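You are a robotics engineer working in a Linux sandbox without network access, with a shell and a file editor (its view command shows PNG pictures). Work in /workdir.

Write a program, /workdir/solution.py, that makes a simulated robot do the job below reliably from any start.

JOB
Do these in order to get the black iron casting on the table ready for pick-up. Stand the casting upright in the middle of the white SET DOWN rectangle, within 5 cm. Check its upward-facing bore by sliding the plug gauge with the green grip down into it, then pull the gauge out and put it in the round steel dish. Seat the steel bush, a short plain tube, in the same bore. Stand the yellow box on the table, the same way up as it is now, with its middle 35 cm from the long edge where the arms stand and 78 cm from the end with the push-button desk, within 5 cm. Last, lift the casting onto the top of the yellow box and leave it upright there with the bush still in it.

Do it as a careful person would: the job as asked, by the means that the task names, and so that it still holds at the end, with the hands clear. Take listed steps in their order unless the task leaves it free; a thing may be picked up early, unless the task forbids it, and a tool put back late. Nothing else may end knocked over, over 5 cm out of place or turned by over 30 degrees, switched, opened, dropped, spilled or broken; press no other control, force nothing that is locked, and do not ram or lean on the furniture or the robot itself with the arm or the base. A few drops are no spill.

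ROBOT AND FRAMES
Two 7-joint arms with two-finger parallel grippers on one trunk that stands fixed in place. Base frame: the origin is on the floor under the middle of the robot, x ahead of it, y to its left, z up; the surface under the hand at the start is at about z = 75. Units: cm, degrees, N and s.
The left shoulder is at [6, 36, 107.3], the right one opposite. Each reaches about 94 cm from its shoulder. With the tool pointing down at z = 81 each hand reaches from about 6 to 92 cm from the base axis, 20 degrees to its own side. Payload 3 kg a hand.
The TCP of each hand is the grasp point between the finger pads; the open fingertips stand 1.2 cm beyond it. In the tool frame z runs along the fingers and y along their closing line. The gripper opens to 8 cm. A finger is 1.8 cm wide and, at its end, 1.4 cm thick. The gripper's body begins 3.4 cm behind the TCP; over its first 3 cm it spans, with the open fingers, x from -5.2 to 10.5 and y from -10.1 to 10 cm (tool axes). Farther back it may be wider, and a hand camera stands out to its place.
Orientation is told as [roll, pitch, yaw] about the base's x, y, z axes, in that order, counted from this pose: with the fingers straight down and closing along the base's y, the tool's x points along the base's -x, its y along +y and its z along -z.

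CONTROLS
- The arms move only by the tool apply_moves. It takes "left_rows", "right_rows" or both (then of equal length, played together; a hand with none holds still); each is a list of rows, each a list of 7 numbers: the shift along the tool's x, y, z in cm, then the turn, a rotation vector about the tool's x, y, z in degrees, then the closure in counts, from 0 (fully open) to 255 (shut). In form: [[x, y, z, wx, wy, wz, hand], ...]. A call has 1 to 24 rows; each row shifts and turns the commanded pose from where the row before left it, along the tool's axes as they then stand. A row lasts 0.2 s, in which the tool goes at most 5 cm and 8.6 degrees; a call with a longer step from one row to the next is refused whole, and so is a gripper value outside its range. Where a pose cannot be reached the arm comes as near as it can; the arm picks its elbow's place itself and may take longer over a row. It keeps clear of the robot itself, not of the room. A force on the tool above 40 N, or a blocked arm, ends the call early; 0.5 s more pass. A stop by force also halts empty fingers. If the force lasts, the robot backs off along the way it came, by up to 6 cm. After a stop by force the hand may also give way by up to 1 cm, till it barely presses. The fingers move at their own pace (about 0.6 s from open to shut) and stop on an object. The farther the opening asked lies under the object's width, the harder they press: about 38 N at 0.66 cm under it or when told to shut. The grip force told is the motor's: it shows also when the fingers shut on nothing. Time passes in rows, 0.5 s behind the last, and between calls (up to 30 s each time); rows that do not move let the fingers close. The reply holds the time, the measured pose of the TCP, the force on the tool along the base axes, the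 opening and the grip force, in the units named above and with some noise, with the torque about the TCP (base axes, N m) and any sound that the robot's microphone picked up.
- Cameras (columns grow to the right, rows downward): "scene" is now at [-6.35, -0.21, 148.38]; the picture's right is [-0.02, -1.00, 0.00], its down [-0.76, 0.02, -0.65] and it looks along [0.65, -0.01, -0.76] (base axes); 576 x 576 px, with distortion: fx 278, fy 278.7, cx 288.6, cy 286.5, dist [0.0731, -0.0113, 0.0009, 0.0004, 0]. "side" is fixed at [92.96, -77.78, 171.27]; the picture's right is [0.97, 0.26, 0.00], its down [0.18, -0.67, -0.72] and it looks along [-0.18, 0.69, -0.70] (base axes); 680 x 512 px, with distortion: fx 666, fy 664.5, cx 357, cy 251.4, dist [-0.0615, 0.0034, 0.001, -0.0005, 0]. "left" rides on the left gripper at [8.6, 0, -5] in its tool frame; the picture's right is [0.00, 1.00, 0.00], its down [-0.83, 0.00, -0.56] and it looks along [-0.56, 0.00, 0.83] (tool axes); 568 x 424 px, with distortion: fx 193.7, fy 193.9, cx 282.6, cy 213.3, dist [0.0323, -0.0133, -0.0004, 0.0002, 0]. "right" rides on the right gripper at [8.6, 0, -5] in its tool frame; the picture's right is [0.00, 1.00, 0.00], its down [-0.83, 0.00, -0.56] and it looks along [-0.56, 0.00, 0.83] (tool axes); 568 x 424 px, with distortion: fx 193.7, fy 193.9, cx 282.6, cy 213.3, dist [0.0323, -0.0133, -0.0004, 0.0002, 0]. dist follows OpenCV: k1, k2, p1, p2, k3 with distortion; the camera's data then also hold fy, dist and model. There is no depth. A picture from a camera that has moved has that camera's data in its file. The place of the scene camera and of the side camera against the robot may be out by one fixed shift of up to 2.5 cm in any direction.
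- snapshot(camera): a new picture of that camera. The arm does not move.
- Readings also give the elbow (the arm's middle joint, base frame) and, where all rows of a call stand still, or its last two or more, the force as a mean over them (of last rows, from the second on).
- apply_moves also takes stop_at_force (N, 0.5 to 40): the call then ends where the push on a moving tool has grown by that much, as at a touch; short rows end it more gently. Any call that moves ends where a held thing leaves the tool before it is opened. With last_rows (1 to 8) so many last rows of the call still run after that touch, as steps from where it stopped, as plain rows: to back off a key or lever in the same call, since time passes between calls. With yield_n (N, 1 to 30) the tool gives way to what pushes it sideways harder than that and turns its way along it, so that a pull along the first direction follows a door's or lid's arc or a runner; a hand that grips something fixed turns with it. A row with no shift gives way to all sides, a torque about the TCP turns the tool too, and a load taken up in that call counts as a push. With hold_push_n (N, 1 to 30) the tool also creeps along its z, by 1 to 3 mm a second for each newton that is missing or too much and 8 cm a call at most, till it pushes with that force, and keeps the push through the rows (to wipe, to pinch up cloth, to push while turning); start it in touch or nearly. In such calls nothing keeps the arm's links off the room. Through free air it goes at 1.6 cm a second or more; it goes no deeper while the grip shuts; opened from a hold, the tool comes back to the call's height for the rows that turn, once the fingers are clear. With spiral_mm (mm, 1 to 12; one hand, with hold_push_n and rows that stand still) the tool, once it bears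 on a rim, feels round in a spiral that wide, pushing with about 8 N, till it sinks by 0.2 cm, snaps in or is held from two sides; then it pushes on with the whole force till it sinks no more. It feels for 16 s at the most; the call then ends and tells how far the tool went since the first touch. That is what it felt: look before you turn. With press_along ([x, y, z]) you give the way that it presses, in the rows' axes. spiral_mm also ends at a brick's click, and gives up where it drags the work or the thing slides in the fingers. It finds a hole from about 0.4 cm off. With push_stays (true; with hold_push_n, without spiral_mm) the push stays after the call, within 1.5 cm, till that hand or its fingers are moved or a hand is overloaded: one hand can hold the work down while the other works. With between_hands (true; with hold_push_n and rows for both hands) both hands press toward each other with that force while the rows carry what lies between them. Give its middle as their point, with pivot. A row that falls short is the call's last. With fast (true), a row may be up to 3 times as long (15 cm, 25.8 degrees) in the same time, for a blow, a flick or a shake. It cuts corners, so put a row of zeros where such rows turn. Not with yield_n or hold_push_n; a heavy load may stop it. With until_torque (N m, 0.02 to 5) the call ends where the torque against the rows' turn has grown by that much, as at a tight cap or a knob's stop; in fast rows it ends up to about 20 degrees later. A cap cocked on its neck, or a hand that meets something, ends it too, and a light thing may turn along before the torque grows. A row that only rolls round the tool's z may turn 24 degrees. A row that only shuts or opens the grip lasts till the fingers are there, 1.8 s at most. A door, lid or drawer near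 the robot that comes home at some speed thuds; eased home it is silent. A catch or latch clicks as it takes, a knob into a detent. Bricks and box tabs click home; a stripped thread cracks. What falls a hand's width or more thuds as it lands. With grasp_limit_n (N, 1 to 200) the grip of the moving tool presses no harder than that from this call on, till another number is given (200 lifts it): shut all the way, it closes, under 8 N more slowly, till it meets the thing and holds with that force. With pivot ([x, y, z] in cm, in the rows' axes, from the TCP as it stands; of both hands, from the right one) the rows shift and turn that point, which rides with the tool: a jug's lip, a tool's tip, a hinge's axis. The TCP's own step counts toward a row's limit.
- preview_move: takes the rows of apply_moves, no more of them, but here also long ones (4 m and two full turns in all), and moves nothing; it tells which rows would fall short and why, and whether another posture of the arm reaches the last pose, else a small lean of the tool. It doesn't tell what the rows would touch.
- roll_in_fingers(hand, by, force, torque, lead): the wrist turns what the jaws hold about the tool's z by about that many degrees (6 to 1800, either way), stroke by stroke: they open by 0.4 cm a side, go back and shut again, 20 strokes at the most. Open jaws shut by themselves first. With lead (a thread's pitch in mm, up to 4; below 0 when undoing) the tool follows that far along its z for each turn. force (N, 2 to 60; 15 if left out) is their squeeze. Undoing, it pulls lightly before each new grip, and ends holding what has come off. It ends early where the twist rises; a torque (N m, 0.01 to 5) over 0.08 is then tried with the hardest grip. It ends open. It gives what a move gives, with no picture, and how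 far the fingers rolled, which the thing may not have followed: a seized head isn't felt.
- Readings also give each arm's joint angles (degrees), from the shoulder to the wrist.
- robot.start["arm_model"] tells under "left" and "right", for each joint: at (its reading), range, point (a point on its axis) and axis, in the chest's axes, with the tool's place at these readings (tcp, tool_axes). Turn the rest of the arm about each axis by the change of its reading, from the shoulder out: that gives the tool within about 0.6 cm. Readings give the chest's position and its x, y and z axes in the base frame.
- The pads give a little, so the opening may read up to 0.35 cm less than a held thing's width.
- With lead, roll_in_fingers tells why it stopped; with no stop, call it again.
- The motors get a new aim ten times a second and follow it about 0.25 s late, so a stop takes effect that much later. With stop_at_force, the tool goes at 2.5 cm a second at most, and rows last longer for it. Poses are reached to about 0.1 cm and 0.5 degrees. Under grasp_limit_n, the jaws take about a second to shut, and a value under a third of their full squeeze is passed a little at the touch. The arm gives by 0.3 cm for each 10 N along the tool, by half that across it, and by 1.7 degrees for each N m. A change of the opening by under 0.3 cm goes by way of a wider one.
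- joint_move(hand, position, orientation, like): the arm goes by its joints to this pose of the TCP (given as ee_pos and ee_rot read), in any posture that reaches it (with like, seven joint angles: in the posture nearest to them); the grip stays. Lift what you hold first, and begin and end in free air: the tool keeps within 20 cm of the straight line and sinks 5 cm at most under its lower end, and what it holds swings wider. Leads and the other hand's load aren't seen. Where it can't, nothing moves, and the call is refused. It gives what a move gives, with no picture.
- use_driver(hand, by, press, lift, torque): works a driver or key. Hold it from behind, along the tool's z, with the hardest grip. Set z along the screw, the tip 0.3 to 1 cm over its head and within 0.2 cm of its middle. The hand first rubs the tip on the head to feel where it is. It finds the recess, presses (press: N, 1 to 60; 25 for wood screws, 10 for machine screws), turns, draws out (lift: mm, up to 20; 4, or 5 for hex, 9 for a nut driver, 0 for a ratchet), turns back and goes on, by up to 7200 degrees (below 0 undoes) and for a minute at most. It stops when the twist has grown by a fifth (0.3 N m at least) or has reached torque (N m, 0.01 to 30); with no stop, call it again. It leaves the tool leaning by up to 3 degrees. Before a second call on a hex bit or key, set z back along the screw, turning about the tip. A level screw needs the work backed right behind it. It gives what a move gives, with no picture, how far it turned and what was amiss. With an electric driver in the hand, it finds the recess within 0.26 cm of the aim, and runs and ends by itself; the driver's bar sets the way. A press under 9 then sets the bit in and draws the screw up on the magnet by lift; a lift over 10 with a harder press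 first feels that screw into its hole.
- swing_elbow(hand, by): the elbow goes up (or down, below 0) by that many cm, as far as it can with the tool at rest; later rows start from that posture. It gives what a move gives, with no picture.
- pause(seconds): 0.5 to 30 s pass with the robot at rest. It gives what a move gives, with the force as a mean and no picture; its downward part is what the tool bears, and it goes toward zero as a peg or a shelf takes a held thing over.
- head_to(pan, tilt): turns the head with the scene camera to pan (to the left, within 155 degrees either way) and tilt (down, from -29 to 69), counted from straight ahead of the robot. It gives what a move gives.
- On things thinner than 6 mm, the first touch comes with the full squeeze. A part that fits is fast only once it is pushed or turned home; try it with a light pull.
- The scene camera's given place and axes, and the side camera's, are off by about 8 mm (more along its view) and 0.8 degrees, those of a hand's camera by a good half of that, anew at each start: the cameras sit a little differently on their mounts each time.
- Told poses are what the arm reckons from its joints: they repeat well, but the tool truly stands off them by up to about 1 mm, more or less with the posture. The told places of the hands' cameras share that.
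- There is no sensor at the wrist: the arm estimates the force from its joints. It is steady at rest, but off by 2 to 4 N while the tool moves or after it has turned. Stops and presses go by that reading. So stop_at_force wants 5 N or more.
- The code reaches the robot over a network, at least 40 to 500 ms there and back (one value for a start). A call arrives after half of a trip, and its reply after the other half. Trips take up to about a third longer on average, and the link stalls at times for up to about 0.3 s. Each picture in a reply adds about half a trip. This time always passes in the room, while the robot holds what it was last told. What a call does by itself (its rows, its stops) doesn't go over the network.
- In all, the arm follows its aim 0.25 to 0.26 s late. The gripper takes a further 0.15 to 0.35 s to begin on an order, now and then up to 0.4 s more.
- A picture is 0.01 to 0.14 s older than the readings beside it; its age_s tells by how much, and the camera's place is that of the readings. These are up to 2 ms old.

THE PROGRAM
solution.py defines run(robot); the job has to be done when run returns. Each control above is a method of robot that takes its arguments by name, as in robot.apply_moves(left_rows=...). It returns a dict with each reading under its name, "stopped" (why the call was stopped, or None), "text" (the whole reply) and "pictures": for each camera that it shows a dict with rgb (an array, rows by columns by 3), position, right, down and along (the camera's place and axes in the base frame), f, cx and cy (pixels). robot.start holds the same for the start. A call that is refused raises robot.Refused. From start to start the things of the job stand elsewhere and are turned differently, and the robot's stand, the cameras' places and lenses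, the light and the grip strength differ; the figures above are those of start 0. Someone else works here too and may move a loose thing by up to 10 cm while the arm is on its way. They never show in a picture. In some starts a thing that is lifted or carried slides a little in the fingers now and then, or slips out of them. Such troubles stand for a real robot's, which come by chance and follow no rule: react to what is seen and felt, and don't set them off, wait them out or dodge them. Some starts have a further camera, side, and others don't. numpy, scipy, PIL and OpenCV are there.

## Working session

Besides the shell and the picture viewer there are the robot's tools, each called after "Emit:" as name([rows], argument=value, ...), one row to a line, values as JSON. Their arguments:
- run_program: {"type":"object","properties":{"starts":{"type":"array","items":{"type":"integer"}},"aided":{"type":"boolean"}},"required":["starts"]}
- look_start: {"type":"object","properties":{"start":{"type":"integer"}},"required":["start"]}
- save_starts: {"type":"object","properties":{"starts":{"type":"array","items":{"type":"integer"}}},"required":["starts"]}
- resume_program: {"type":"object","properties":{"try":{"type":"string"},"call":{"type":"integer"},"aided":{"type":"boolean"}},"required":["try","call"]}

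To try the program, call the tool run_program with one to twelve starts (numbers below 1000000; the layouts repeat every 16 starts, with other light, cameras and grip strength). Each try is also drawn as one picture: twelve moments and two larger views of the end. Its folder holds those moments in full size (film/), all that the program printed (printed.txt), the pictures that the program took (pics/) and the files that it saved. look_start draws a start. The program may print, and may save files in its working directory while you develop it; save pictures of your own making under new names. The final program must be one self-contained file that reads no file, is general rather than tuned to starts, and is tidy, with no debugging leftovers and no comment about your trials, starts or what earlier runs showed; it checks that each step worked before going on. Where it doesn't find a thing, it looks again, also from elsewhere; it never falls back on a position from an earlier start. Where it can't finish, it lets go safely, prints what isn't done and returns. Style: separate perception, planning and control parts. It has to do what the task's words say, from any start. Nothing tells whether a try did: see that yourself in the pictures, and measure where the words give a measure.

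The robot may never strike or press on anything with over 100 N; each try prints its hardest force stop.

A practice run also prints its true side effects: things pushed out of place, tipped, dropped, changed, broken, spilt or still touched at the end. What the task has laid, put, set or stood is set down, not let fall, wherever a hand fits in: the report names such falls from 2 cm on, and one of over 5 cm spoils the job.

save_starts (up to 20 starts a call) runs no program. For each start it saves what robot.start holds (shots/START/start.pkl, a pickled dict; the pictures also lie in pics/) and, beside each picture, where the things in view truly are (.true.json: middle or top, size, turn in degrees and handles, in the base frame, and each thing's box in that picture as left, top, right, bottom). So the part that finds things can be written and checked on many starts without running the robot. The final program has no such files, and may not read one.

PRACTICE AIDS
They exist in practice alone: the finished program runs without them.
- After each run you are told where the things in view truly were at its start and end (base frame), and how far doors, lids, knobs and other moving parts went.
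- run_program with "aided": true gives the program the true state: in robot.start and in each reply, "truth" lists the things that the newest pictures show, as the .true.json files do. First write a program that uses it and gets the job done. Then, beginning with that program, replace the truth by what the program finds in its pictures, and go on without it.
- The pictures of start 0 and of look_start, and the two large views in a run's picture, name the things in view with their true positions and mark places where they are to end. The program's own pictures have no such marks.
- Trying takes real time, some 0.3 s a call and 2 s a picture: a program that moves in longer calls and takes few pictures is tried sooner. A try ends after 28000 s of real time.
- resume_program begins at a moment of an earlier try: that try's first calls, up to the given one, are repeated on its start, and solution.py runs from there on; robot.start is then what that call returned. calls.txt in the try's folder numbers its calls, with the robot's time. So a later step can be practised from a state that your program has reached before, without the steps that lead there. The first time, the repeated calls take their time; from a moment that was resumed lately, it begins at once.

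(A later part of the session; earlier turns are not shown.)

```bash
cd /workdir; sed -n 330,620p src/2_planning.py
```

```text
    """Chooses grips and routes that the arms reach and that keep clear of everything known."""

    def __init__(self, rig, places):
        self.rig, self.places = rig, places
        self.arms = {side: Arm(side, rig.readings) for side in SIDES}
        self.failures = []  # a peg and a hand, for each time that the hand could not bring it home

    # ---- one hand ----

    def _standing(self, side, posture=None):
        posture = self.rig.joints(side) if posture is None else posture
        return self.arms[side].balls(posture[None, None])

    def _judged(self, side, routes, stages, opening, target=None, hold=None, posture=None):
        """The motions of one arm along routes, with all their costs. stages tells how each leg stands to the target."""
        motions = Motions(self.arms[side], routes, steps_for(np.array(routes)), stages, opening,
                          self.rig.joints(side) if posture is None else posture,
                          load=hold.rims() if hold else np.zeros((0, 3)))
        motions.cost += meeting(motions.balls, self._standing(other(side)))[:, 0]
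        for name, place in self.places.items():
            if not (hold and name == hold.name) and np.isfinite(motions.cost).any():
                motions.cost += motions.near(name, place, name == target)
        return motions

    def _ways(self, side, ends, stages, opening, heights=None, after=None, **how):
        """The ways to some endings (dislike, list of poses), the best first; from here, or after another way.

        The hand crosses the table at no less than one of some heights (height, dislike). An empty hand keeps high.
        """
        here, posture = (after.route[-1], after.posture) if after else (self.rig.pose(side), None)
        options = [(index, dislike + extra + self.arms[side].overreach(end[0]), transit(here, end[0], height) + end[1:])
                   for index, (dislike, end) in enumerate(ends)
                   for height, extra in heights or [(0, apart(here, end[0]) / 20), (CRUISE, 0.4)]]
        motions = self._judged(side, [route for _, _, route in options], [UNCHECKED, AWAY, AWAY] + stages, opening,
                               posture=posture, **how)
        return ranked(Way(cost + dislike, route, index, end)
                      for (index, dislike, route), cost, end in zip(options, motions.cost, motions.end))

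    def ways_to(self, side, pose):
        return self._ways(side, [(0, [pose])], [], self.rig.opening(side))

    def swings(self, side, starts, ends):
        """Moves by the joints from postures to postures: their costs in the room, and their balls."""
        arm, (starts, ends) = self.arms[side], np.broadcast_arrays(np.atleast_2d(starts), np.atleast_2d(ends))
        joints = starts[:, None] + (ends - starts)[:, None] * np.linspace(0, 1, 13)[:, None]
        tcp = arm.forward(joints.reshape(-1, 7))[0].reshape(len(joints), -1, 3)
        line = tcp[:, :1] + (tcp[:, -1:] - tcp[:, :1]) * np.linspace(0, 1, 13)[:, None]
        stray = np.linalg.norm(tcp[:, :, None] - line[:, None], axis=-1).min(2).max(1)
        sag = tcp[:, [0, -1], 2].min(1) - tcp[..., 2].min(1)
        cost = np.where((stray < 18) & (sag < 4.5), np.linalg.norm(ends - starts, axis=1) / 200, np.inf)
        centres, radii = arm.balls(joints)
        for name, place in [*self.places.items(), ("pole", POLE)]:
            cost += crowding(np.minimum((gap_to(name, place, centres) - radii).min((1, 2)),
                                        gap_to(name, place, tcp).min(1) - 3), 2.0)
        return cost, (centres, radii)

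    def ways_to_rest(self, side):
        """The ways to poses from which the arm swings freely into its rest."""
        here, arm = self.rig.pose(side), self.arms[side]
        ends = [np.array([*(here[:2] + share * (PARKED[side][:2] - here[:2])), max(here[2], CRUISE), here[3], tilt])
                for share in (0, 0.2, 0.5, 0.8) for tilt in (here[4], 0)] + [PARKED[side]]
        ways = self._ways(side, [(0, [end]) for end in ends], [], self.rig.opening(side),
                          [(0, 0.4), (min(here[2] + 6, CRUISE), 0.2), (CRUISE, 0)])
        if ways:
            costs, balls = self.swings(side, [way.posture for way in ways], arm.rest)
            for way, cost in zip(ways, costs + meeting(balls, self._standing(other(side)))[:, 0]):
                way.cost += cost
        return ranked(ways)

    def viewpoints(self, side, point, distance, least_slant, unlike):
        """The ways to poses from which the hand's camera sees a point, if possible from a new direction."""
        ends = []
        for yaw, slant in itertools.product(range(0, 360, 30), range(least_slant, 51, 14)):
            sight = attitude(np.array([0, 0, 0, yaw, slant]))[:, 2]
            pose = self.arms[side].pose(np.asarray(point) - distance * sight, yaw, slant - CAMERA_PITCH + 8)
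            sameness = 0 if unlike is None else max(0, 1 - abs(wrap(yaw - unlike)) / 80)
            ends.append((slant / 40 + 3 * sameness, [shifted(pose, -attitude(pose) @ CAMERA_IN_TOOL)]))
        return self._ways(side, ends, [], self.rig.opening(side))

    def take_peg(self, hold, short=0.0):
        """The ways to a hover over a standing peg and down to its top, or to some way short of it."""
        point = raised(self.places[hold.name], hold.height + short)
        poses = [self.arms[hold.side].pose(point, yaw, hold.tilt) for yaw in range(0, 360, 15)]
        return self._ways(hold.side, [(0, [raised(pose, HOVER), pose]) for pose in poses], [CLOSE],
                          hold.width + hold.play, target=hold.name)

    def bring_peg(self, hold, home, after=None):
        """The ways of a held peg, as low as can be, to the entry of a home, down into it and of the hand away."""
        point = raised(self.places[home], hold.lowest(home) + hold.height)
        poses = [self.arms[hold.side].pose(point, yaw, hold.tilt) for yaw in range(0, 360, 15)]
        heights = [(TABLE + hold.height + foot, foot / 6) for foot in (ENTRIES[home], 12.5, BOX_TOP + 2.5)]
        ends = [(bore_hidden(self.places[home], pose) if home == "casting" else 0,
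                 [raised(pose, ENTRIES[home] - hold.lowest(home)), pose, hold.way_out(pose)[0]]) for pose in poses]
        return self._ways(hold.side, ends, [CLOSE, CLOSE], hold.width + 0.9, heights, after, target=home, hold=hold)

    def errands(self, name, homes):
        """How a standing peg can be taken and brought to each of its homes in turn, the best first."""
        errands = []
        for tilt, side in itertools.product((0, 12, -12, 24, -24, 36, -36), SIDES):
            hold, dislike = Hold.by_top(name, side, tilt), abs(tilt) / 8 + 3 * self.failures.count((name, side))
            ways = self.take_peg(hold)[:1] if dislike < cheapest(errands) - 1 else []
            for home in homes:
                onward = ways and self.bring_peg(hold, home, ways[-1])[:1]
                ways = onward and ways + onward
            if ways:
                errands = ranked(errands + [Errand(dislike + sum(way.cost for way in ways), hold, ways)])
        return errands

    def take_lying(self, hold, turn, grips):
        """The best way down to a lying peg, taken as turned so far, for each grip (yaw from its heading, tilt)."""
        place, ends = self.places[hold.name][:4] + (0, 0, 0, turn), []
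        for yaw, tilt in grips:
            dip = 1.2 * np.cos(np.radians(tilt)) + 0.9 * abs(np.sin(np.radians(tilt)))
            pose = grip_at(place, np.array([PEGS[hold.name].length / 2 - hold.height, 0, dip + 0.35, yaw, tilt]))
            pose = self.arms[hold.side].pose(pose, pose[3], tilt)
            ends.append((0, [raised(pose, HOVER), pose]))
        ways = self._ways(hold.side, ends, [CLOSE], hold.width + hold.play, target=hold.name)
        return ranked({way.index: way for way in ways[::-1]}.values())

    def righting(self, name):
        """How a lying peg is stood up: the hold, the way down to it and the spot for it; or None."""
        peg, options = PEGS[name], []
        for side, turn, (flip, tilt) in itertools.product(SIDES, (0, 180) if name == "bush" else (0,), RIGHTING_GRIPS):
            hold = Hold(name, side, tilt + (90 if flip else -90), peg.waist, peg.waist_width)
            options += [(way, hold) for way in self.take_lying(hold, turn, [(flip, tilt)])]
        least, best = np.inf, None
        for (distance, spot), (way, hold) in itertools.product(self.free_places(name, self.places[name])[:12], options):
            self.places["spot"], cost = spot, way.cost + distance / 6
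            if cost + 2 < least:
                cost += cheapest(self.bring_peg(hold, "spot", way))
                if cost < least:
                    least, best = cost, (hold, way, spot)
        return best

    def clearing(self, name):
        """How a lying peg is laid down where there is more room: the hold and the ways there and on; or None.

        Fingers that come down askew turn the peg square as they shut. The bush also fits between them lengthwise.
        """
        peg, options = PEGS[name], []
        kinds = [(peg.waist_width, 2.4, (0,), 0), (peg.waist_width, 2.8, (-20, 20), 1), (peg.waist_width, 3.8, (-40, 40), 3)]
        kinds += [(peg.length, 2.2, (75, 90, 105), 2)] * (name == "bush")
        for side, (width, play, yaws, dislike), flip, tilt in itertools.product(SIDES, kinds, (0, 180), (-40, -20, 0, 20)):
            hold = Hold(name, side, tilt + (90 if flip else -90), peg.length / 2, width, play)
            options += [(way.cost + dislike + abs(tilt) / 20, hold, way)
                        for way in self.take_lying(hold, 0, [(flip + yaw, tilt) for yaw in yaws])[:1]]
        spots = sorted((spot for way, spot in self.free_places(name, self.places[name], 11) if way),
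                       key=lambda spot: apart(spot, self.places[name]) + apart(spot, OPEN_GROUND))
        for (_, hold, way), spot in itertools.product(sorted(options, key=lambda option: option[0])[:6], spots[:6]):
            *_, height, _, tilt = raised(way.route[-1], 1 + TABLE - self.places[name][2])
            poses = [self.arms[hold.side].pose([*spot[:2], height], yaw, tilt) for yaw in range(0, 360, 30)]
            onward = self._ways(hold.side, [(0, [raised(pose, 4), pose]) for pose in poses], [CLOSE], hold.width,
                                [(height + over, over / 6) for over in (6, 12, BOX_TOP + 2)], way, hold=hold)
            if onward:
                return hold, way, onward[0]
        return None

    def box_slides(self, goal):
        """Pinches on the box for drawing it to a point, the best first: the way, the hand, the grip and its width."""
        place, options = self.places["box"], []
        pinches = [((-7.0, y, 18.8), tilt, 0.2, 0.0) for y in (-12.4, 12.4) for tilt in (20, 35, 50)]
        pinches += [((-5.2, 11.5, 21.3), tilt, 2.0, 1.5) for tilt in (-25, -12, 0, 15)]
        grips = [(np.array([*point, flip, tilt if flip == 0 else -tilt]), width, dislike)
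                 for point, tilt, width, dislike in pinches for flip in (0, 180)]
        for side, arm in self.arms.items():
            ends = []
            for grip, _, dislike in grips:
                pose = grip_at(place, grip)
                pose = arm.pose(pose, pose[3], pose[4])
                slid = [shifted(pose, shift) for shift in box_shifts(place, goal)]
                ends.append((dislike, [drawn_back(pose, HOVER), pose, *slid, drawn_back(slid[-1], HOVER)]))
            options += [(way, side, *grips[way.index][:2])
                        for way in self._ways(side, ends, [CLOSE, GONE, GONE, GONE], BOX_OPENING, target="box")]
        return sorted(options, key=lambda option: option[0].cost)

    # ---- two hands ----

    def cargo(self):
        """The things that ride in the casting."""
        return [name for name in PEGS if name in self.places and apart(self.places[name], self.places["casting"]) < 2]

    def casting_carries(self, spots, movable=()):
        """Ways to carry the casting to one of some spots (middle, yaw, dislike), the best first."""
        start, carries = self.places["casting"], []
        for walls in (("tall", "low"), ("low", "tall")):
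            grips = {side: WALL_GRIPS[wall] for side, wall in zip(SIDES, walls)}
            holds = {side: self._holds(side, grips[side], movable) for side in SIDES}
            if not all(holds.values()):
                continue
            for middle, yaw, dislike in spots:
                if abs(wrap(yaw + grips["left"][0][3] - self.arms["left"].heading(middle) + 90)) < 90:
                    goal = casting_about(middle, wrap(yaw, start[3]))
                    heights = [height for height in TABLE + np.array([3.5, 13.5, BOX_TOP + 3])
                               if height > max(start[2], goal[2]) + 2]
                    for height in heights[:2]:
                        carries += self._pairings(grips, holds, goal, height, dislike + (height - TABLE) / 15, movable)
        return ranked(carries)

    def _holds(self, side, grips, movable):
        """The ways in which one arm gets from its rest to a wall and lifts it: index of the grip, posture and cost."""
        arm, start = self.arms[side], self.places["casting"]
        routes = [carry_route(grip, start, start, start[2] + 3)[:5] for grip in grips]
        holds = [(index, posture) for index, route in enumerate(routes) for posture in arm.postures_at(route[0])]
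        if not holds:
            return []
        which, postures = map(np.array, zip(*holds))
        lifts = Motions(arm, routes, CARRY_COUNTS[:4], CARRY_STAGES[:4], WALL_OPENING, postures, which)
        lead = self.swings(side, arm.rest, postures)[0] + np.array(grips)[which, 4] / 60
        cost = lead + lifts.cost + sum(lifts.near(name, place, name == "casting") for name, place in self.places.items()
                                       if name not in [*movable, *self.cargo()])
        return [(*holds[i], lead[i]) for i in np.flatnonzero(np.isfinite(cost))]

    def _pairings(self, grips, holds, goal, height, dislike, movable):
        """The best carries to one goal at one height."""
        start, motions, own, tilts = self.places["casting"], {}, {}, {}
        for side in SIDES:
            which, postures, lead = map(np.array, zip(*holds[side]))
            routes = [carry_route(grip, start, goal, height) for grip in grips[side]]
            motions[side] = Motions(self.arms[side], routes, CARRY_COUNTS, CARRY_STAGES, WALL_OPENING, postures, which)
            own[side], tilts[side] = lead + motions[side].cost, np.array(grips[side])[which, 4]
        cost = np.where(np.add.outer(*tilts.values()) >= LEAST_SPREAD, dislike + np.add.outer(*own.values()), np.inf)
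        if not np.isfinite(cost).any():
            return []
        cost += meeting(*(motions[side].balls for side in SIDES))
        hindrances = {name: self._hindrance(name, place, motions, goal, height)
                      for name, place in self.places.items() if name not in self.cargo()}
        for name, hindrance in hindrances.items():
            cost += np.minimum(hindrance, ASIDE_COST) if name in movable else hindrance
        best = [np.unravel_index(index, cost.shape) for index in np.argsort(cost, axis=None)[:2]]
        return [Carry(cost[pair], {side: grips[side][holds[side][i][0]] for side, i in zip(SIDES, pair)},
                      {side: holds[side][i][1] for side, i in zip(SIDES, pair)}, height, goal,
                      [name for name in movable if hindrances[name][pair] > ASIDE_COST])
                for pair in best]

    def _hindrance(self, name, place, motions, goal, height):
        """How much a thing is in the way of each pairing of the two arms' motions, and of the casting."""
        cost = np.add.outer(*(motions[side].near(name, place, name == "casting") for side in SIDES))
        if name == "casting":
            return cost
        way, landing = casting_sweep(self.places["casting"], goal, height)
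        clear = gap_to(name, place, way).min() > 2.4 and gap_to(name, place, landing + (0, 0, 2)).min() > 1.5
        return cost + (0 if clear else np.inf)

    def entry_order(self, carry):
        """The order in which the arms best swing to the start of a carry; empty if they would meet."""
        def cost(first, second):
            balls = {side: self.swings(side, self.rig.joints(side), carry.postures[side])[1] for side in SIDES}
            return (meeting(balls[first], self._standing(second))
                    + meeting(balls[second], self._standing(first, carry.postures[first]))).item()
        order = min((SIDES, SIDES[::-1]), key=lambda order: cost(*order))
        return order if np.isfinite(cost(*order)) else ()

    def free_places(self, name, near, room=7.0):
        """Places on the table, round a place, where a thing has some room: how far each is, and the place."""
        area, free = self.places["area"], []
        if name == "box":
            shifts = [(x, y, 0) for x in (0, 2.5, 4, 6) for y in (0, -3, -6)]
            outline, room = lattice((-7.8, 0, 7.8), np.linspace(-12.5, 12.5, 7), (2,)), 1.0
        else:
            shifts = [(0, 0, 0)] + [to_base([0, 0, 0, turn], (way, 0, 0))
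                                    for way in (8, 13, 18, 24) for turn in range(0, 360, 30)]
            outline = np.array([(0, 0, 2.0)])
        for shift in shifts:
            place = shifted([*near[:2], TABLE, near[3]], shift)
            gaps = {thing: gap_to(thing, self.places[thing], to_base(place, outline)).min()
                    for thing in self.places if thing != name}
            inside = name == "box" or (-30 < place[0] - area[0] < 5 and -65 < place[1] - area[1] < 15)
            if inside and gaps.pop("area") > 1 and min(gaps.values()) > room:
                free.append((np.linalg.norm(shift), place))
        return free

    def places_aside(self, name, carry):
        """Free places near a thing where it is out of a carry's way, the best first."""
        motions = {side: Motions(self.arms[side], [carry_route(grip, self.places["casting"], carry.goal, carry.height)],
                                 CARRY_COUNTS, CARRY_STAGES, WALL_OPENING, carry.postures[side])
                   for side, grip in carry.grips.items()}
        judged = [(self._hindrance(name, place, motions, carry.goal, carry.height).item(),
                   way / (3 if name == "box" else 12), place) for way, place in self.free_places(name, self.places[name])]
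        return [place for cost, _, place in sorted(judged, key=lambda each: each[0] + each[1]) if cost < ASIDE_COST / 2]
```

```bash
cd /workdir; cat src/3_control.py; cat src/9_debug.py
```

```text
# ======================================================================================================
# Control
# ======================================================================================================

FULL_OPENING = 8.0


class Rig:
    """The robot's arms, hands and cameras, with the poses that the arms were last told."""

    def __init__(self, robot):
        self.robot, self.readings = robot, robot.start
        self.aim = {side: self.measured(side) for side in SIDES}
        self.yaw = {side: self.readings[side + "_ee_rot"][2] for side in SIDES}
        self.closure = dict.fromkeys(SIDES, 0)

    # ---- readings ----

    def measured(self, side):
        turn = Rotation.from_euler("xyz", self.readings[side + "_ee_rot"], degrees=True).as_matrix()
        return np.array(self.readings[side + "_ee_pos"], float), turn @ np.diag([-1.0, 1.0, -1.0])

    def pose(self, side):
        point, axes = self.aim[side]
        yaw = wrap(np.degrees(np.arctan2(-axes[0, 1], axes[1, 1])), self.yaw[side])
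        return np.array([*point, yaw, np.degrees(np.arctan2(-axes[2, 0], -axes[2, 2]))])

    def joints(self, side):
        return np.array(self.readings[side + "_joint angles"], float)

    def opening(self, side):
        return self.readings[side + "_gripper_width"]

    def load(self, sides):
        """The weight that these hands bear."""
        return -sum(self.readings[side + "_wrist_force"][2] for side in sides)

    def holds(self, side, width):
        """Whether the fingers press on something of about this width."""
        return abs(self.opening(side) - width) < 0.45 and self.readings[side + "_finger_force"] > 8

    def picture(self, camera):
        return self.robot.snapshot(camera=camera)["pictures"][camera]

    # ---- motion ----

    def turn_head(self, pan, tilt):
        self.readings = self.robot.head_to(pan=pan, tilt=tilt)

    def _rows(self, side, poses):
        point, axes = self.aim[side]
        rows = []
        for pose in poses:
            turned = attitude(pose)
            row = [*axes.T @ (pose[:3] - point), *Rotation.from_matrix(axes.T @ turned).as_rotvec(degrees=True)]
            rows.append([float(value) for value in row] + [self.closure[side]])
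            point, axes = pose[:3], turned
        return rows

    def play(self, paths, **options):
        """Moves hands through poses, one a row. Returns why they stopped on the way, or None."""
        for first in range(0, len(next(iter(paths.values()))), 24):
            part = {side: np.asarray(poses)[first:first + 24] for side, poses in paths.items()}
            rows = {side + "_rows": self._rows(side, poses) for side, poses in part.items()}
            self.readings = self.robot.apply_moves(**rows, **options)
            stopped = self.readings["stopped"]
            for side, poses in part.items():
                point, axes = self.measured(side)
                self.aim[side], self.yaw[side] = (poses[-1, :3], attitude(poses[-1])), poses[-1, 3]
                if "hold_push_n" in options or "now the measured one" in self.readings["text"]:
                    self.aim[side] = point, axes
                    self.yaw[side] = poses[np.linalg.norm(attitude(poses) - axes, axis=(1, 2)).argmin(), 3]
                elif stopped:
                    self.aim[side] = point, self.aim[side][1]
                elif np.linalg.norm(point - poses[-1, :3]) > 1.5:
                    stopped = f"the {side} hand fell short"
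            if stopped:
                return stopped
        return None

    def _leg(self, starts, goals, step, turn, eased):
        count = max(max(np.linalg.norm(goals[side][:3] - starts[side][:3]) / step,
                        np.linalg.norm(goals[side][3:] - starts[side][3:]) / turn) for side in goals)
        shares = progress(int(np.ceil(count * (1.55 if eased else 1) + 1e-6)), eased)
        return {side: starts[side] + (goals[side] - starts[side]) * shares[:, None] for side in goals}

    def travel(self, routes, step=4.5, turn=7.5, eased=False):
        """Moves through waypoints in free air."""
        starts, legs = {side: self.pose(side) for side in routes}, []
        for poses in zip(*routes.values()):
            goals = dict(zip(routes, poses))
            if any(np.abs(goals[side] - starts[side]).max() > 0.02 for side in goals):
                legs.append(self._leg(starts, goals, step, turn, eased))
                starts = goals
        if legs:
            self.expect_free(self.play({side: np.vstack([leg[side] for leg in legs]) for side in routes}))

    @staticmethod
    def expect_free(stopped):
        if stopped:
            raise Setback(stopped)

    def shift(self, sides, by, **how):
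        self.travel({side: [shifted(self.pose(side), by)] for side in sides}, **how)

    def feel(self, goals, force, step=0.5):
        """Moves slowly and straight to poses. Returns whether a hand met something on the way."""
        starts = {side: self.pose(side) for side in goals}
        stopped = self.play(self._leg(starts, goals, step, 2.0, False), stop_at_force=force)
        if stopped and "force on the tool" not in stopped:
            raise Setback(stopped)
        return stopped is not None

    def trim(self, side, pose, reach=0.0):
        """Takes out the level error of the point that hangs this far under the TCP, as the readings tell it."""
        point, axes = self.measured(side)
        down = np.array([0, 0, -reach])
        error = pose[:3] + down - (point + axes @ attitude(pose).T @ down)
        if np.hypot(*error[:2]) > 0.03:
            self.shift([side], (error[0], error[1], 0))

    def set_opening(self, sides, width, rows=5, **options):
        for side in sides:
            self.closure[side] = int(round(255 * (1 - width / FULL_OPENING)))
        self.expect_free(self.play({side: [self.pose(side)] * rows for side in sides}, **options))

    def close_gently(self, sides):
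        """Shuts the fingers slowly on something heavy, and lets the hands go to where it centres them."""
        for limit in (7, 200):
            self.set_opening(sides, 0, rows=8, grasp_limit_n=limit)
            centred = {}
            for side in sides:
                across = self.aim[side][1][:, 1]
                centred[side] = [shifted(self.pose(side), across * (across @ (self.measured(side)[0] - self.aim[side][0])))]
            self.travel(centred)

    def search_hole(self, side, force=8, spiral=5):
        """Presses straight down and feels round till what the hand holds sinks into a hole."""
        pose = self.pose(side)
        down = [float(value) for value in -attitude(pose)[2]]
        stopped = self.play({side: [pose] * 12}, hold_push_n=force, spiral_mm=spiral, press_along=down)
        if stopped and "left the tool" in stopped:
            raise Setback(stopped)

    def swing(self, side, pose, posture):
        """Goes by the joints to a pose, in a posture. Returns whether the robot found a way."""
        try:
            self.readings = self.robot.joint_move(
                hand=side, position=[float(value) for value in pose[:3]],
                orientation=[0.0, float(-pose[4]), float(wrap(pose[3]))], like=[float(angle) for angle in posture])
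        except self.robot.Refused:
            return False
        self.aim[side], self.yaw[side] = (pose[:3], attitude(pose)), pose[3]
        if self.readings["stopped"]:
            self.aim[side] = self.measured(side)
            raise Setback(self.readings["stopped"])
        return True

    def in_reach(self, routes):
        """Asks the robot whether its arms can follow these waypoints without meeting each other."""
        routes = {side: np.array([self.pose(side), *route]) for side, route in routes.items()}
        counts = 1 + np.max([np.abs(np.diff(route[:, 3])) for route in routes.values()], 0).astype(int) // 100
        rows = {side + "_rows": self._rows(side, subdivide(route[None], counts)[0]) for side, route in routes.items()}
        return "fall short" not in self.robot.preview_move(**rows)["text"]


def progress(count, eased):
    """The shares of a way that are done after each of so many rows."""
    share = np.linspace(0, 1, count + 1)[1:]
    return share * share * (3 - 2 * share) if eased else share



# ---------------- practice only ----------------
import pickle, time, traceback
SHOTS, STEP, ARMS = [], [''], {}
np.set_printoptions(precision=2, suppress=True, linewidth=200)
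_log = open('log.txt', 'w')
_print = print
def log(*a):
    _print(*a, file=_log, flush=True)

def _picture(self, camera):
    got = self.robot.snapshot(camera=camera)
    self.truth = got.get('truth')
    SHOTS.append(dict(cam=camera, pic=got['pictures'][camera], truth=self.truth, step=STEP[0], clock=self.readings['clock'], caller=[f.name for f in traceback.extract_stack()[-6:-1]],
                      pose=self.pose(camera) if camera in SIDES else None, opening=self.opening(camera) if camera in SIDES else None))
    return got['pictures'][camera]
Rig.picture = _picture

_play = Rig.play
def play(self, paths, **o):
    if not ARMS: ARMS.update({h: Arm(h, self.robot.start) for h in SIDES})
    pred = {h: ARMS[h].follow(self.joints(h), np.array([paths[h]]))[0][0, -1] for h in paths}
    s = _play(self, paths, **o); r = self.readings
    for h in paths:
        if not s and np.abs(pred[h] - self.joints(h)).max() > 12: print('  POSTURE t%.0f' % r['clock'], STEP[0], h, np.round(pred[h]).astype(int), np.round(self.joints(h)).astype(int))
    log('   t%.0f' % r['clock'], traceback.extract_stack()[-2].name, *[(h[0], np.round(r[h + '_ee_pos'], 2).tolist(), np.round(self.pose(h)[3:]).tolist(), 'F', np.round(r[h + '_wrist_force']).astype(int).tolist(), 'w', r[h + '_gripper_width'], round(r[h + '_finger_force']), 'q', np.round(r[h + '_joint angles']).astype(int).tolist()) for h in paths], s or '')
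    if s and 'as much as was asked' not in s and 'it sank' not in s: print('  STOP t%.0f' % r['clock'], STEP[0])
    return s
Rig.play = play

_swing = Rig.swing
def swing(self, side, pose, posture):
    q0, t0 = self.joints(side), self.readings['clock']
    if not _swing(self, side, pose, posture):
        print('  NOSWING', STEP[0], side); return False
    log('   t%.0f swing' % self.readings['clock'], side, pose, np.round(q0).astype(int), '->', np.round(self.joints(side)).astype(int), '%.1fs' % (self.readings['clock'] - t0))
    if np.abs(self.joints(side) - posture).max() > 15: print('  SWING', STEP[0], side, np.round(posture).astype(int), np.round(self.joints(side)).astype(int))
    return True
Rig.swing = swing
_in_reach = Rig.in_reach
def in_reach(self, routes):
    r = _in_reach(self, routes)
    if not r: print('  NOREACH', STEP[0])
    return r
Rig.in_reach = in_reach

def _wrap(cls, name, show=None, loud=False):
    f = getattr(cls, name)
    def g(self, *a, **k):
        t = time.process_time()
        if loud: STEP[0] = name; log('STEP', name)
        r = f(self, *a, **k)
        log(name, [x for x in a if isinstance(x, (str, int, float))], '->', show(self, r) if show else r, '(%.1fs)' % (time.process_time() - t))
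        return r
    setattr(cls, name, g)
for _n in ('survey', 'casting_to_area', 'check_bore', 'gauge_to_dish', 'seat_bush', 'move_box', 'casting_to_box'): _wrap(Job, _n, loud=True)
_wrap(Eyes, 'likeliest', lambda s, r: (round(float(r[0]), 2), r[1])); _wrap(Planner, 'errands', lambda s, r: [(round(float(e.cost), 1), e.hold.side, e.hold.tilt) for e in r]); _wrap(Planner, 'box_slides', lambda s, r: r and (round(float(r[0][0].cost), 1), r[0][1:]))
_wrap(Planner, 'righting', lambda s, r: r and (r[0], r[1].cost, r[1].route[-1], r[2])); _wrap(Job, 'confirmed', lambda s, r: r and (round(float(r.cost), 1), r.route[2:]))
_wrap(Planner, 'casting_carries', lambda s, r: (len(r), r and r[0])); _wrap(Planner, 'places_aside', lambda s, r: r[:2])

_glance = Job.glance
def glance(self, name, side):
    before = self.places[name].copy(); r = _glance(self, name, side)
    if not r: print('  MOVED', STEP[0], name, before, '->', self.places[name], 't%.0f' % self.rig.readings['clock'])
    if self.held and self.rig.truth:
        for t in self.rig.truth:
            if t['name'].endswith(self.held.name):
                d = np.array(t['centre']) - self.rig.measured(side)[0]; d[2] += self.held.height - PEGS[self.held.name].length / 2
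                log('held', t['name'], d, t['tilt'])
                if np.abs(d).max() > 0.5 or t['tilt'] > 1: print('  SLID', t['name'], d, t['tilt'])
    return r
Job.glance = glance
_put_aside = Job.put_aside
def put_aside(self, name, places):
    print('  aside', name, self.places[name], places[:1]); return _put_aside(self, name, places)
Job.put_aside = put_aside

_run = run
def run(robot):
    try:
        _run(robot)
    except Exception:
        log(traceback.format_exc()); _print('CRASH', traceback.format_exc()[-500:])
    finally:
        pickle.dump(SHOTS, open('shots.pkl', 'wb'))

def print(*a, **k):
    log('PRINT', *a); _print(*a, **k)
```

```bash
cd /workdir; sed -n 1,300p src/4_job.py
```

```text
# ======================================================================================================
# The job
# ======================================================================================================

# Poses for the survey: x and y from the middle of the rectangle, yaw and tilt.
SURVEY = {"left": [(-14, 3, 70, 0), (-14, 0, 0, -10), (-8, -2, -90, 0), (-5, -5, -165, 0)],
          "right": [(-14, -18, -45, 0), (-16, -22, 10, -5), (-10, -20, 90, 0), (-8, -15, 165, 0)]}
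SURVEY_SHIFTS = [(0, 0, 0, 0), (4, -14, -35, 0), (-8, 7, 35, 0)]
HEAD_POSES = [(-15, 55), (10, 48), (25, 42)]
VIEWS = {"box": (30, 22), "gauge": (24, 36)}  # for a close look: the distance, and the least slant from the vertical
HEIGHTS = {"box": BOX_TOP, "casting": BORE_TOP, "dish": DISH_RIM, "gauge": 8.0, "bush": 5.2}
ATTEMPTS, STEPS = 4, 26


class Job:
    def __init__(self, robot):
        self.rig = Rig(robot)
        self.eyes = Eyes(self.rig)
        self.places = {}
        self.planner = Planner(self.rig, self.places)
        self.box_goal = None
        self.surveyed = False  # whether the places are fresh from a survey
        self.misses = 0  # how many surveys have missed something
        self.checked = False  # whether the gauge has been down the bore
        self.held = None  # the hold on the peg that is in a hand
        self.unsettled = set()  # the pegs that were picked up and have not been set down by a hand since
        self.lifted = None  # while the casting is in the air: the grips on it, where it stood and where it goes
        self.exits = {}  # for each hand that is at a thing: how wide it opens, and its way out from a pose

    # ---- getting about ----

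    def confirmed(self, side, ways):
        """The best of some ways that the robot itself finds in reach, or None."""
        return next((way for way in ways[:8] if self.rig.in_reach({side: way.route[1:]})), None)

    def go(self, side, ways):
        way = self.confirmed(side, ways)
        if way:
            self.rig.travel({side: way.route})
        return way

    def park(self, *sides):
        rig, arms = self.rig, self.planner.arms
        for attempt in range(ATTEMPTS + 2):
            ways = {side: self.planner.ways_to_rest(side) for side in sides
                    if np.abs(rig.joints(side) - arms[side].rest).max() > 10}
            if not ways:
                return
            for side in sorted(ways, key=lambda side: cheapest(ways[side])):
                if self.go(side, ways[side]) or (attempt and rig.pose(side)[2] > CRUISE - 6):
                    if rig.swing(side, PARKED[side], arms[side].rest):
                        break
            else:
                rig.play({side: [drawn_back(rig.pose(side), way) for way in (2, 4, 6)] for side in ways})
        raise Setback("an arm finds no way back to its rest")

    def leave(self):
        """Opens the hands that are at a thing and takes them clear of it."""
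        exits, self.exits, self.held = self.exits, {}, None
        if exits:
            self.rig.set_opening(list(exits), max(opening for opening, _ in exits.values()), grasp_limit_n=200)
            self.rig.travel({side: way_out(self.rig.pose(side)) for side, (_, way_out) in exits.items()},
                            step=2.5, eased=True)

    # ---- looking ----

    def find_area(self):
        """Finds the rectangle roughly, with the head's camera. After a miss, the arms clear its view and it turns."""
        if self.misses:
            self.park(*SIDES)
            self.rig.turn_head(*HEAD_POSES[self.misses % len(HEAD_POSES)])
        area = self.eyes.rough_area()
        if area is None:
            self.misses += 1
            raise Setback("the SET DOWN rectangle is not to be seen")
        return area

    def survey_views(self, side):
        """Pictures of the table from one hand. After a survey that missed something, they are from elsewhere."""
        arm, views = self.planner.arms[side], []
        self.park(*SIDES)
        for dx, dy, yaw, tilt in np.add(SURVEY[side], SURVEY_SHIFTS[self.misses % len(SURVEY_SHIFTS)]):
            out = self.places["area"][:2] + (dx, dy) - arm.shoulder[:2]
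            point = arm.shoulder[:2] + out * min(1, 68 / np.linalg.norm(out))
            if self.go(side, self.planner.ways_to(side, arm.pose([*point, CRUISE], yaw, tilt))):
                views.append(self.eyes.take(side))
        return views

    def close_views(self, name, place, side):
        """Pictures from two sides of a place where a thing may be."""
        point, views, yaw = raised(place, 2 if lying(place) else HEIGHTS[name])[:3], [], None
        self.park(other(side))
        for _ in range(2):
            way = self.go(side, self.planner.viewpoints(side, point, *VIEWS.get(name, (24, 22)), yaw))
            if way:
                views.append(self.eyes.take(side))
                yaw = way.route[-1][3]
        return views

    def seek(self, name, views):
        """Notes the place of a thing. While the views leave a doubt, it adds close ones of where the thing may be."""
        surplus, place = self.eyes.search(name, views, self.places)
        known, looks = self.places.get(name), []
        for suspect in (known, place, self.places["casting"] if name == "bush" else None):
            if surplus < BEYOND_DOUBT and suspect is not None and all(apart(suspect, spot) > 6 for spot, _ in looks):
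                looks.append((suspect, self.close_views(name, suspect, "left" if suspect[1] > 0 else "right")))
                views += looks[-1][1]
                surplus, place = self.eyes.search(name, views, self.places)
        if surplus < 0:
            place = None if known is None else self.eyes.find_again(name, looks[0][1], self.places)
            if place is None or apart(place, known) > 1:
                self.misses += 1
                raise Setback(f"the {name} is not to be seen")
        self.places[name] = place

    def survey(self):
        """Looks over the table with both hands and notes the places of all things."""
        if self.box_goal is None:
            self.places["area"] = self.find_area()
        views = self.survey_views("left") + self.survey_views("right")
        if not views:
            self.misses += 1
            raise Setback("the hands get no view of the table")
        if self.box_goal is None:
            area = self.eyes.calibrate(views, self.places["area"])
            if area is None:
                self.misses += 1
                raise Setback("the hands' cameras do not show the SET DOWN rectangle")
            self.places["area"] = area
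            self.box_goal = to_base(self.eyes.table_corner(views, area), (BOX_FROM_EDGE, -BOX_FROM_END, 0))[:2]
        for name in HEIGHTS:
            self.seek(name, views)
        self.surveyed = True

    def note(self, name, views, may_miss=False):
        place = self.eyes.find_again(name, views, self.places)
        if place is not None:
            self.places[name] = place
        elif not may_miss:
            raise Setback(f"the {name} is not where it was")

    def look(self, name, side):
        self.note(name, self.close_views(name, self.places[name], side))

    def glance(self, name, side):
        """Looks at a thing from where the hand is. Notes its place and tells whether it has stayed there.

        From so near, too little may show of the box to tell; the fingers then feel whether it is there.
        """
        before, view = self.places[name], self.eyes.take(side)
        if self.held:
            view.hide(in_base(self.rig.pose(side), self.held.rims(0.4)))
        self.note(name, [view], may_miss=name == "box")
        place = self.places[name]
        is_round = name not in ("casting", "box") and not lying(place)
        place[3] = before[3] if is_round else wrap(place[3], before[3])
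        return np.linalg.norm(place[:3] - before[:3]) < 1.0 and abs(place[3] - before[3]) < (12 if lying(place) else 5)

    # ---- the casting ----

    def enter_carry(self, spots):
        """Clears the way for the casting if need be, and swings the arms to the start of a carry."""
        planner, start = self.planner, self.places["casting"]
        self.park(*SIDES)
        movable = [name for name in (*PEGS, "box") if self.places[name][2] == TABLE == start[2] == spots[0][0][2]]
        carries = planner.casting_carries(spots, movable)
        if carries and carries[0].blockers:
            for name in carries[0].blockers:
                self.put_aside(name, planner.places_aside(name, carries[0]))
            self.park(*SIDES)
            carries = planner.casting_carries(spots)
        for carry in [carry for carry in carries if not carry.blockers][:10]:
            routes = {side: carry_route(grip, start, carry.goal, carry.height) for side, grip in carry.grips.items()}
            order = planner.entry_order(carry)
            if order and all(self.rig.swing(side, routes[side][0], carry.postures[side]) for side in order):
                if self.rig.in_reach(routes):
                    return carry, routes
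            self.park(*SIDES)
        raise Setback("the two hands cannot carry the casting there")

    def put_aside(self, name, places):
        for place in places[:6]:
            if name == "box":
                return self.draw_box(place[:2])
            self.places["spot"] = place
            if self.planner.errands(name, ["spot"]):
                return self.stand(name, "spot")
        raise Setback(f"the {name} is in the way, and there is no place for it")

    def reach_walls(self, carry, routes):
        """Brings the open hands down over the walls. Returns whether the casting has stayed in its place."""
        rig = self.rig
        rig.set_opening(SIDES, WALL_OPENING)
        rig.travel({side: route[:3] for side, route in routes.items()})
        self.exits = dict.fromkeys(SIDES, (WALL_OPENING, lambda pose: [drawn_back(pose, 8)]))
        for height in (HOVER - 4, 0):
            seen = {}
            for side in SIDES:
                if not self.glance("casting", side):
                    return False
                seen[side] = self.places["casting"]
            self.places["casting"] = (seen["left"] + seen["right"]) / 2
            poses = {side: grip_at(seen[side], carry.grips[side]) for side in SIDES}
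            rig.travel({side: [np.array([*pose[:2], rig.pose(side)[2], *pose[3:]])] for side, pose in poses.items()})
            self.exits = dict.fromkeys(SIDES, (WALL_OPENING - 0.5, off_wall))
            if rig.feel({side: raised(pose, height) for side, pose in poses.items()}, 9):
                raise Setback("a hand met something on its way down to the casting")
        return True

    def carry_casting(self, spots):
        rig = self.rig
        for _ in range(ATTEMPTS):
            carry, routes = self.enter_carry(spots)
            if self.reach_walls(carry, routes):
                break
            self.leave()
        else:
            raise Setback("the casting does not stay in its place")
        rig.close_gently(SIDES)
        if not all(rig.holds(side, WALL) for side in SIDES):
            raise Setback("the fingers missed the casting's walls")
        start = self.places["casting"]
        grips = {side: np.array([*to_local(start, rig.pose(side)[:3]), rig.pose(side)[3] - start[3], grip[4]])
                 for side, grip in carry.grips.items()}
        self.lifted = grips, start, carry.goal
        self.move_casting(raised(start, 3), 0.7)
        if rig.load(SIDES) < 0.6 * CASTING_WEIGHT:
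            raise Setback("the casting did not come up")
        self.move_casting(raised(start, carry.height - start[2]))
        self.move_casting(raised(carry.goal, carry.height - carry.goal[2]))
        self.move_casting(raised(carry.goal, 2.8))
        self.lower_casting(4.3)
        self.note_casting(carry.goal)
        self.leave()
        self.park(*SIDES)

    def note_casting(self, place):
        for name in self.planner.cargo():
            self.places[name] = raised(place, BORE_BOTTOM)
        self.places["casting"] = place

    def move_casting(self, goal, step=2.4):
        rig, start, grips = self.rig, self.places["casting"], self.lifted[0]
        way = max(np.linalg.norm(goal[:3] - start[:3]) / step, abs(goal[3] - start[3]) / 6)
        stations = [casting_between(start, goal, share) for share in progress(int(np.ceil(1.5 * way + 0.01)), True)]
        stopped = rig.play({side: [grip_at(place, grip) for place in stations] for side, grip in grips.items()})
        self.note_casting(min(stations[::-1], key=lambda place: sum(
            np.linalg.norm(grip_at(place, grip)[:3] - rig.pose(side)[:3]) for side, grip in grips.items())))
        rig.expect_free(stopped)
        if not all(rig.holds(side, WALL) for side in grips):
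            raise Setback("a hand has lost its grip on the casting")

    def lower_casting(self, depth, sides=SIDES):
        """Lowers the hands that hold the casting till its weight is off them."""
        rig = self.rig
        rig.feel({side: raised(rig.pose(side), -depth) for side in sides}, 8)
        for _ in range(28):
            if rig.load(sides) < 4 * len(sides):
                self.lifted = None
                return
            rig.shift(sides, (0, 0, -0.25), step=0.2)
        raise Setback("the casting found nothing to stand on")

    def rescue_casting(self):
        """Sets the casting down after trouble in the air, at the nearer end of its way, with the hands that have it."""
        rig, (grips, *ends), here = self.rig, self.lifted, self.places["casting"]
        holding = [side for side in SIDES if rig.holds(side, WALL)]
        if ends:
            self.lifted = ({side: grips[side] for side in holding},)
            if len(holding) == 1:
                rig.play({other(*holding): [drawn_back(rig.pose(other(*holding)), way) for way in (1, 3, 5, 6)]})
            if rig.load(holding) > 0.75 * CASTING_WEIGHT:
                end = min(ends, key=lambda end: apart(end, here) + 20 * (end[2] > TABLE and len(holding) == 1))
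                if apart(end, here) > 1:
                    self.move_casting(raised(end, max(0, here[2] - end[2])))
        if rig.load(holding) > 6:
            self.lower_casting(here[2] - TABLE + 1.5, holding)
        self.lifted = None

    def casting_to_area(self):
        middle = self.places["area"][:3]
        toward = self.planner.arms["right"].shoulder - middle
        toward = np.array([*toward[:2], 0]) / np.hypot(*toward[:2])
        self.carry_casting([(middle + off * toward, yaw + flip, off / 2 + abs(yaw - 90) / 100)
                            for off in (0, 2.5) for yaw in (60, 90, 120) for flip in (0, 180)])
        self.look("casting", "left")

    def casting_to_box(self):
        box = self.places["box"]
        along = to_base([0, 0, 0, box[3]], (0, 1, 0))
        along = along * np.sign(along @ (self.planner.arms["left"].shoulder - box[:3]))
        top = to_base(box, BOX_TOP_MIDDLE)
        self.carry_casting([(top + off * along, box[3] + 90 + turn + flip, off / 2 + abs(turn) / 30)
                            for off in (0, 2.5) for turn in (0, -30, 30, -60, 60, 90) for flip in (0, 180)])

    # ---- the gauge and the bush ----

    def reach_peg(self, hold, route):
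```

```bash
cd /workdir; sed -n 300,600p src/4_job.py
```

```text
    def reach_peg(self, hold, route):
        """Brings the open hand down a route to a peg and shuts it. Returns whether the peg had stayed in its place."""
        rig, name, side, planned = self.rig, hold.name, hold.side, self.places[hold.name]
        opening, clear = hold.width + hold.play, 4.5 if lying(planned) else PEGS[name].pinch + 1.5
        rig.set_opening([side], opening)
        rig.travel({side: route[:-1]})
        grip = np.array([*to_local(planned, route[-1][:3]), route[-1][3] - planned[3], route[-1][4]])
        for height in (clear, 0):
            if not self.glance(name, side):
                self.leave()
                return False
            pose = grip_at(self.places[name], grip)
            self.exits = {side: (opening, lambda pose: [raised(pose, HOVER)])}
            if height:
                rig.travel({side: [raised(pose, HOVER), raised(pose, height)]}, step=3)
        rig.travel({side: [raised(pose, clear)]})
        rig.trim(side, raised(pose, clear))
        if rig.feel({side: raised(rig.pose(side), -clear)}, 8):
            raise Setback(f"the hand met something on its way down to the {name}")
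        rig.set_opening([side], 0)
        if not rig.holds(side, hold.width):
            raise Setback(f"the fingers missed the {name}")
        self.held, self.exits = hold, {side: (max(hold.width, PEGS[name].width) + 0.9, hold.way_out)}
        self.unsettled.add(name)
        rig.shift([side], (0, 0, 3 if planned[2] == TABLE else 5), step=0.9)
        return True

    def take(self, name, homes):
        """Takes a peg by its top, with the hand that can bring it to these homes. Returns the hold on it."""
        for _ in range(ATTEMPTS):
            if self.held:
                break
            self.park(*SIDES)
            if lying(self.places[name]):
                self.set_upright(name)
                continue
            for errand in self.planner.errands(name, homes):
                if self.rig.in_reach({errand.hold.side: [pose for way in errand.ways for pose in way.route[1:]]}):
                    self.reach_peg(errand.hold, errand.ways[0].route)
                    break
            else:
                raise Setback(f"no hand can take the {name} where it has to go")
        if not self.held:
            raise Setback(f"the {name} does not stay in its place")
        return self.held

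    def set_upright(self, name):
        spot = self.places.get("spot")
        plan = self.planner.righting(name)
        if plan:
            hold, way, self.places["spot"] = plan
            if self.reach_peg(hold, way.route):
                self.stand(name, "spot")
        else:
            self.lay_in_the_open(name)
        if spot is not None:
            self.places["spot"] = spot

    def lay_in_the_open(self, name):
        rig, plan = self.rig, self.planner.clearing(name)
        if not plan:
            raise Setback(f"the {name} lies where no hand can pick it up")
        hold, way, onward = plan
        if self.reach_peg(hold, way.route):
            rig.travel({hold.side: onward.route[1:]}, step=3, eased=True)
            rig.feel({hold.side: raised(onward.route[-1], -1.2)}, 5, step=0.2)
            self.leave()
            self.places[name][:3] = *onward.route[-1][:2], TABLE
            self.survey()

    def bring(self, home):
        """Brings the held peg to the entry of a home. Returns the lowest pose that the hand can have in there."""
        rig, hold = self.rig, self.held
        for _ in range(ATTEMPTS):
            way = self.confirmed(hold.side, self.planner.bring_peg(hold, home))
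            if not way:
                self.planner.failures.append((hold.name, hold.side))
                raise Setback(f"the hand cannot bring the {hold.name} to the {home}")
            rig.travel({hold.side: way.route[:4]}, step=4, eased=True)
            if not rig.holds(hold.side, hold.width):
                raise Setback(f"the {hold.name} has slipped out")
            if home == "spot" or self.glance(home, hold.side):
                entry = np.array([*self.places[home][:2], *way.route[3][2:]])
                rig.travel({hold.side: [entry]})
                rig.trim(hold.side, entry, hold.height)
                return raised(entry, hold.lowest(home) - ENTRIES[home])
        raise Setback(f"the {home} does not stay in its place")

    def slide_into_bore(self):
        """Slides the held peg down the bore, to the bottom or as far as the fingers can go with it.

        Where it stands on the rim, or leans and binds, the hand feels round for the bore's axis.
        """
        rig, hold, side = self.rig, self.held, self.held.side
        lowest = self.bring("casting")
        rim, left = BORE_TOP - hold.lowest("casting"), np.inf  # heights over the lowest pose
        rig.travel({side: [at_height(rig.pose(side), lowest[2] + rim + 1.2)]}, step=1)
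        for _ in range(2 * ATTEMPTS):
            rig.feel({side: at_height(rig.pose(side), lowest[2] - (0.6 if hold.name == "gauge" else 0))}, 9, step=0.2)
            before, left = left, rig.measured(side)[0][2] - lowest[2]
            if left > rim - 0.5 or left > max(0.4, before - 0.2):
                rig.search_hole(side)
                left = rig.measured(side)[0][2] - lowest[2]
            if left < 0.4 or before - 0.1 < left < 1.2:
                break
        if left > 1.2 or apart(rig.pose(side), lowest) > 1.5 or not rig.holds(side, hold.width):
            raise Setback(f"the {hold.name} did not go down into the bore")

    def reach_sunk_bush(self):
        """Brings a hand over the bush where it is too far down the bore to be taken. Returns the hold it would have."""
        self.park(*SIDES)
        for hold in (Hold.by_top("bush", side, 0) for side in SIDES):
            if self.go(hold.side, self.planner.take_peg(hold, 5)):
                return hold
        raise Setback("no hand reaches the bush in the bore")

    def push_home(self, hold):
        """Lets the bush go in the bore and pushes on it with the shut fingers, which feel how high it stands."""
        rig, side = self.rig, hold.side
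        seated = at_height(rig.pose(side), self.places["casting"][2] + BORE_BOTTOM + hold.height + PEGS["bush"].pinch)
        self.held, self.exits = None, {side: (0, lambda pose: [raised(pose, HOVER)])}
        rig.set_opening([side], hold.width + 0.9)
        rig.travel({side: [raised(seated, 2.5)]}, step=2)
        rig.set_opening([side], 0)
        if not rig.feel({side: raised(seated, -0.8)}, 9, step=0.2) or rig.measured(side)[0][2] > seated[2] + 0.4:
            raise Setback("the bush is not at the bottom of the bore")

    def let_go(self, name, home):
        self.leave()
        self.unsettled.discard(name)
        self.places[name] = raised(self.places[home], SEATS[home])

    def stand(self, name, home):
        """Stands a peg in the dish or on a spot of the table."""
        hold = self.take(name, [home])
        lowest = self.bring(home)
        if not self.rig.feel({hold.side: at_height(self.rig.pose(hold.side), lowest[2] - 1.2)}, 6, step=0.3):
            raise Setback(f"the {name} found nothing to stand on")
        self.let_go(name, home)
        self.look(name, hold.side)

    def check_bore(self):
        hold = self.take("gauge", ["casting", "dish"])
        self.slide_into_bore()
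        self.rig.shift([hold.side], (0, 0, 5), step=0.9)
        self.checked = True

    def gauge_to_dish(self):
        if self.is_in("gauge", "dish") and lying(self.places["gauge"]) and not self.planner.righting("gauge"):
            self.unsettled.discard("gauge")
        else:
            self.stand("gauge", "dish")

    def seat_bush(self):
        if self.is_in("bush", "casting") and self.places["bush"][2] < self.places["casting"][2] + BORE_TOP / 2:
            hold = self.reach_sunk_bush()
        else:
            hold = self.take("bush", ["casting"])
            self.slide_into_bore()
        self.push_home(hold)
        self.let_go("bush", "casting")

    # ---- the box ----

    def draw_box(self, goal):
        rig = self.rig
        self.park(*SIDES)
        self.look("box", "right")
        for _ in range(ATTEMPTS):
            self.park(*SIDES)
            slide = next((slide for slide in self.planner.box_slides(goal)[:8]
                          if self.confirmed(slide[1], slide[:1])), None)
            if not slide:
                raise Setback("no hand can get hold of the box")
            way, side, grip, width = slide
            rig.set_opening([side], BOX_OPENING)
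            rig.travel({side: way.route[:4]})
            if self.glance("box", side):
                break
        else:
            raise Setback("the box does not stay in its place")
        pose = grip_at(self.places["box"], grip)
        pose[3] = wrap(pose[3], way.route[3][3])
        rig.travel({side: [drawn_back(pose, HOVER), drawn_back(pose, 4.5)]}, step=3)
        self.exits = {side: (BOX_OPENING, lambda pose: [drawn_back(pose, HOVER)])}
        if rig.feel({side: pose}, 7):
            raise Setback("the hand met something on its way to the box")
        rig.set_opening([side], 0)
        if not rig.holds(side, width):
            raise Setback("the fingers missed the box")
        rig.travel({side: [shifted(pose, by) for by in box_shifts(self.places["box"], goal)]}, step=1.5, eased=True)
        self.places["box"][:2] = goal
        self.leave()
        self.park(*SIDES)
        self.look("box", "right")

    def move_box(self):
        self.draw_box(self.box_goal)

    # ---- the whole ----

    def is_in(self, name, home):
        return apart(self.places[name], self.places[home]) < (5.5 if home == "dish" else 1.2)

    def was_put_in(self, name, home):
        return self.is_in(name, home) and name not in self.unsettled

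    def undone(self):
        """The steps that the known places still call for, in their order, each with what it is for."""
        middle, box = to_base(self.places["casting"], CASTING_MIDDLE), self.places["box"]
        on_box = middle[2] > TABLE + BOX_TOP / 2
        box_off = apart(box, self.box_goal) > TOLERANCE - 1.5
        calls = [
            (on_box and box_off or not self.checked and apart(middle, self.places["area"]) > TOLERANCE - 1,
             self.casting_to_area, "standing the casting in the rectangle"),
            (not self.checked, self.check_bore, "checking the bore"),
            (not self.was_put_in("gauge", "dish"), self.gauge_to_dish, "putting the gauge in the dish"),
            (not self.was_put_in("bush", "casting"), self.seat_bush, "seating the bush"),
            (box_off, self.move_box, "standing the box in its place"),
            (not on_box, self.casting_to_box, "lifting the casting onto the box")]
        return [(step, purpose) for called, step, purpose in calls if called]

    def free_hands(self):
        """Sets down what the hands hold and takes them clear."""
        rig, hold = self.rig, self.held
        if self.lifted:
            self.rescue_casting()
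        if hold and not rig.holds(hold.side, hold.width):
            self.places[hold.name] = np.array([*rig.pose(hold.side)[:2], TABLE, 0])
        elif hold:
            rig.shift([hold.side], (0, 0, max(0, TABLE + 6 + hold.height - rig.pose(hold.side)[2])), step=0.9)
            for _, self.places["spot"] in self.planner.free_places(hold.name, self.places[hold.name]):
                if self.planner.bring_peg(hold, "spot"):
                    return self.stand(hold.name, "spot")
            rig.feel({hold.side: at_height(rig.pose(hold.side), TABLE + hold.height - 1)}, 6)
        self.leave()

    def advance(self, troubled):
        """Takes the next step, after trouble from a fresh start. Returns whether all is done and has been seen so."""
        if troubled:
            self.free_hands()
        if troubled or not self.places:
            self.survey()
        if self.undone():
            self.undone()[0][0]()
            self.surveyed = False
            return False
        if not self.surveyed:
            self.survey()
        self.park(*SIDES)
        return not self.undone()

    def give_up(self):
        for _ in range(ATTEMPTS):
            if self.attempt(self.free_hands) is not None and self.attempt(self.park, *SIDES) is not None:
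                break
        if all(name in self.places for name in HEIGHTS):
            print("Not done:", "; ".join([purpose for _, purpose in self.undone()] or ["the last look at the result"]))
        else:
            print("Not done: the whole job, as its things were not all found")

    def attempt(self, step, *arguments):
        """What a step returns, as a truth value, or None if it met with a setback."""
        try:
            return bool(step(*arguments))
        except (Setback, self.rig.robot.Refused) as setback:
            print("Setback:", str(setback).split("\n")[0][:120])
            return None

    def do(self):
        done = False
        for _ in range(STEPS):
            done = self.attempt(self.advance, done is None)
            if done:
                return print("The job is done.")
        self.give_up()


def run(robot):
    Job(robot).do()
```

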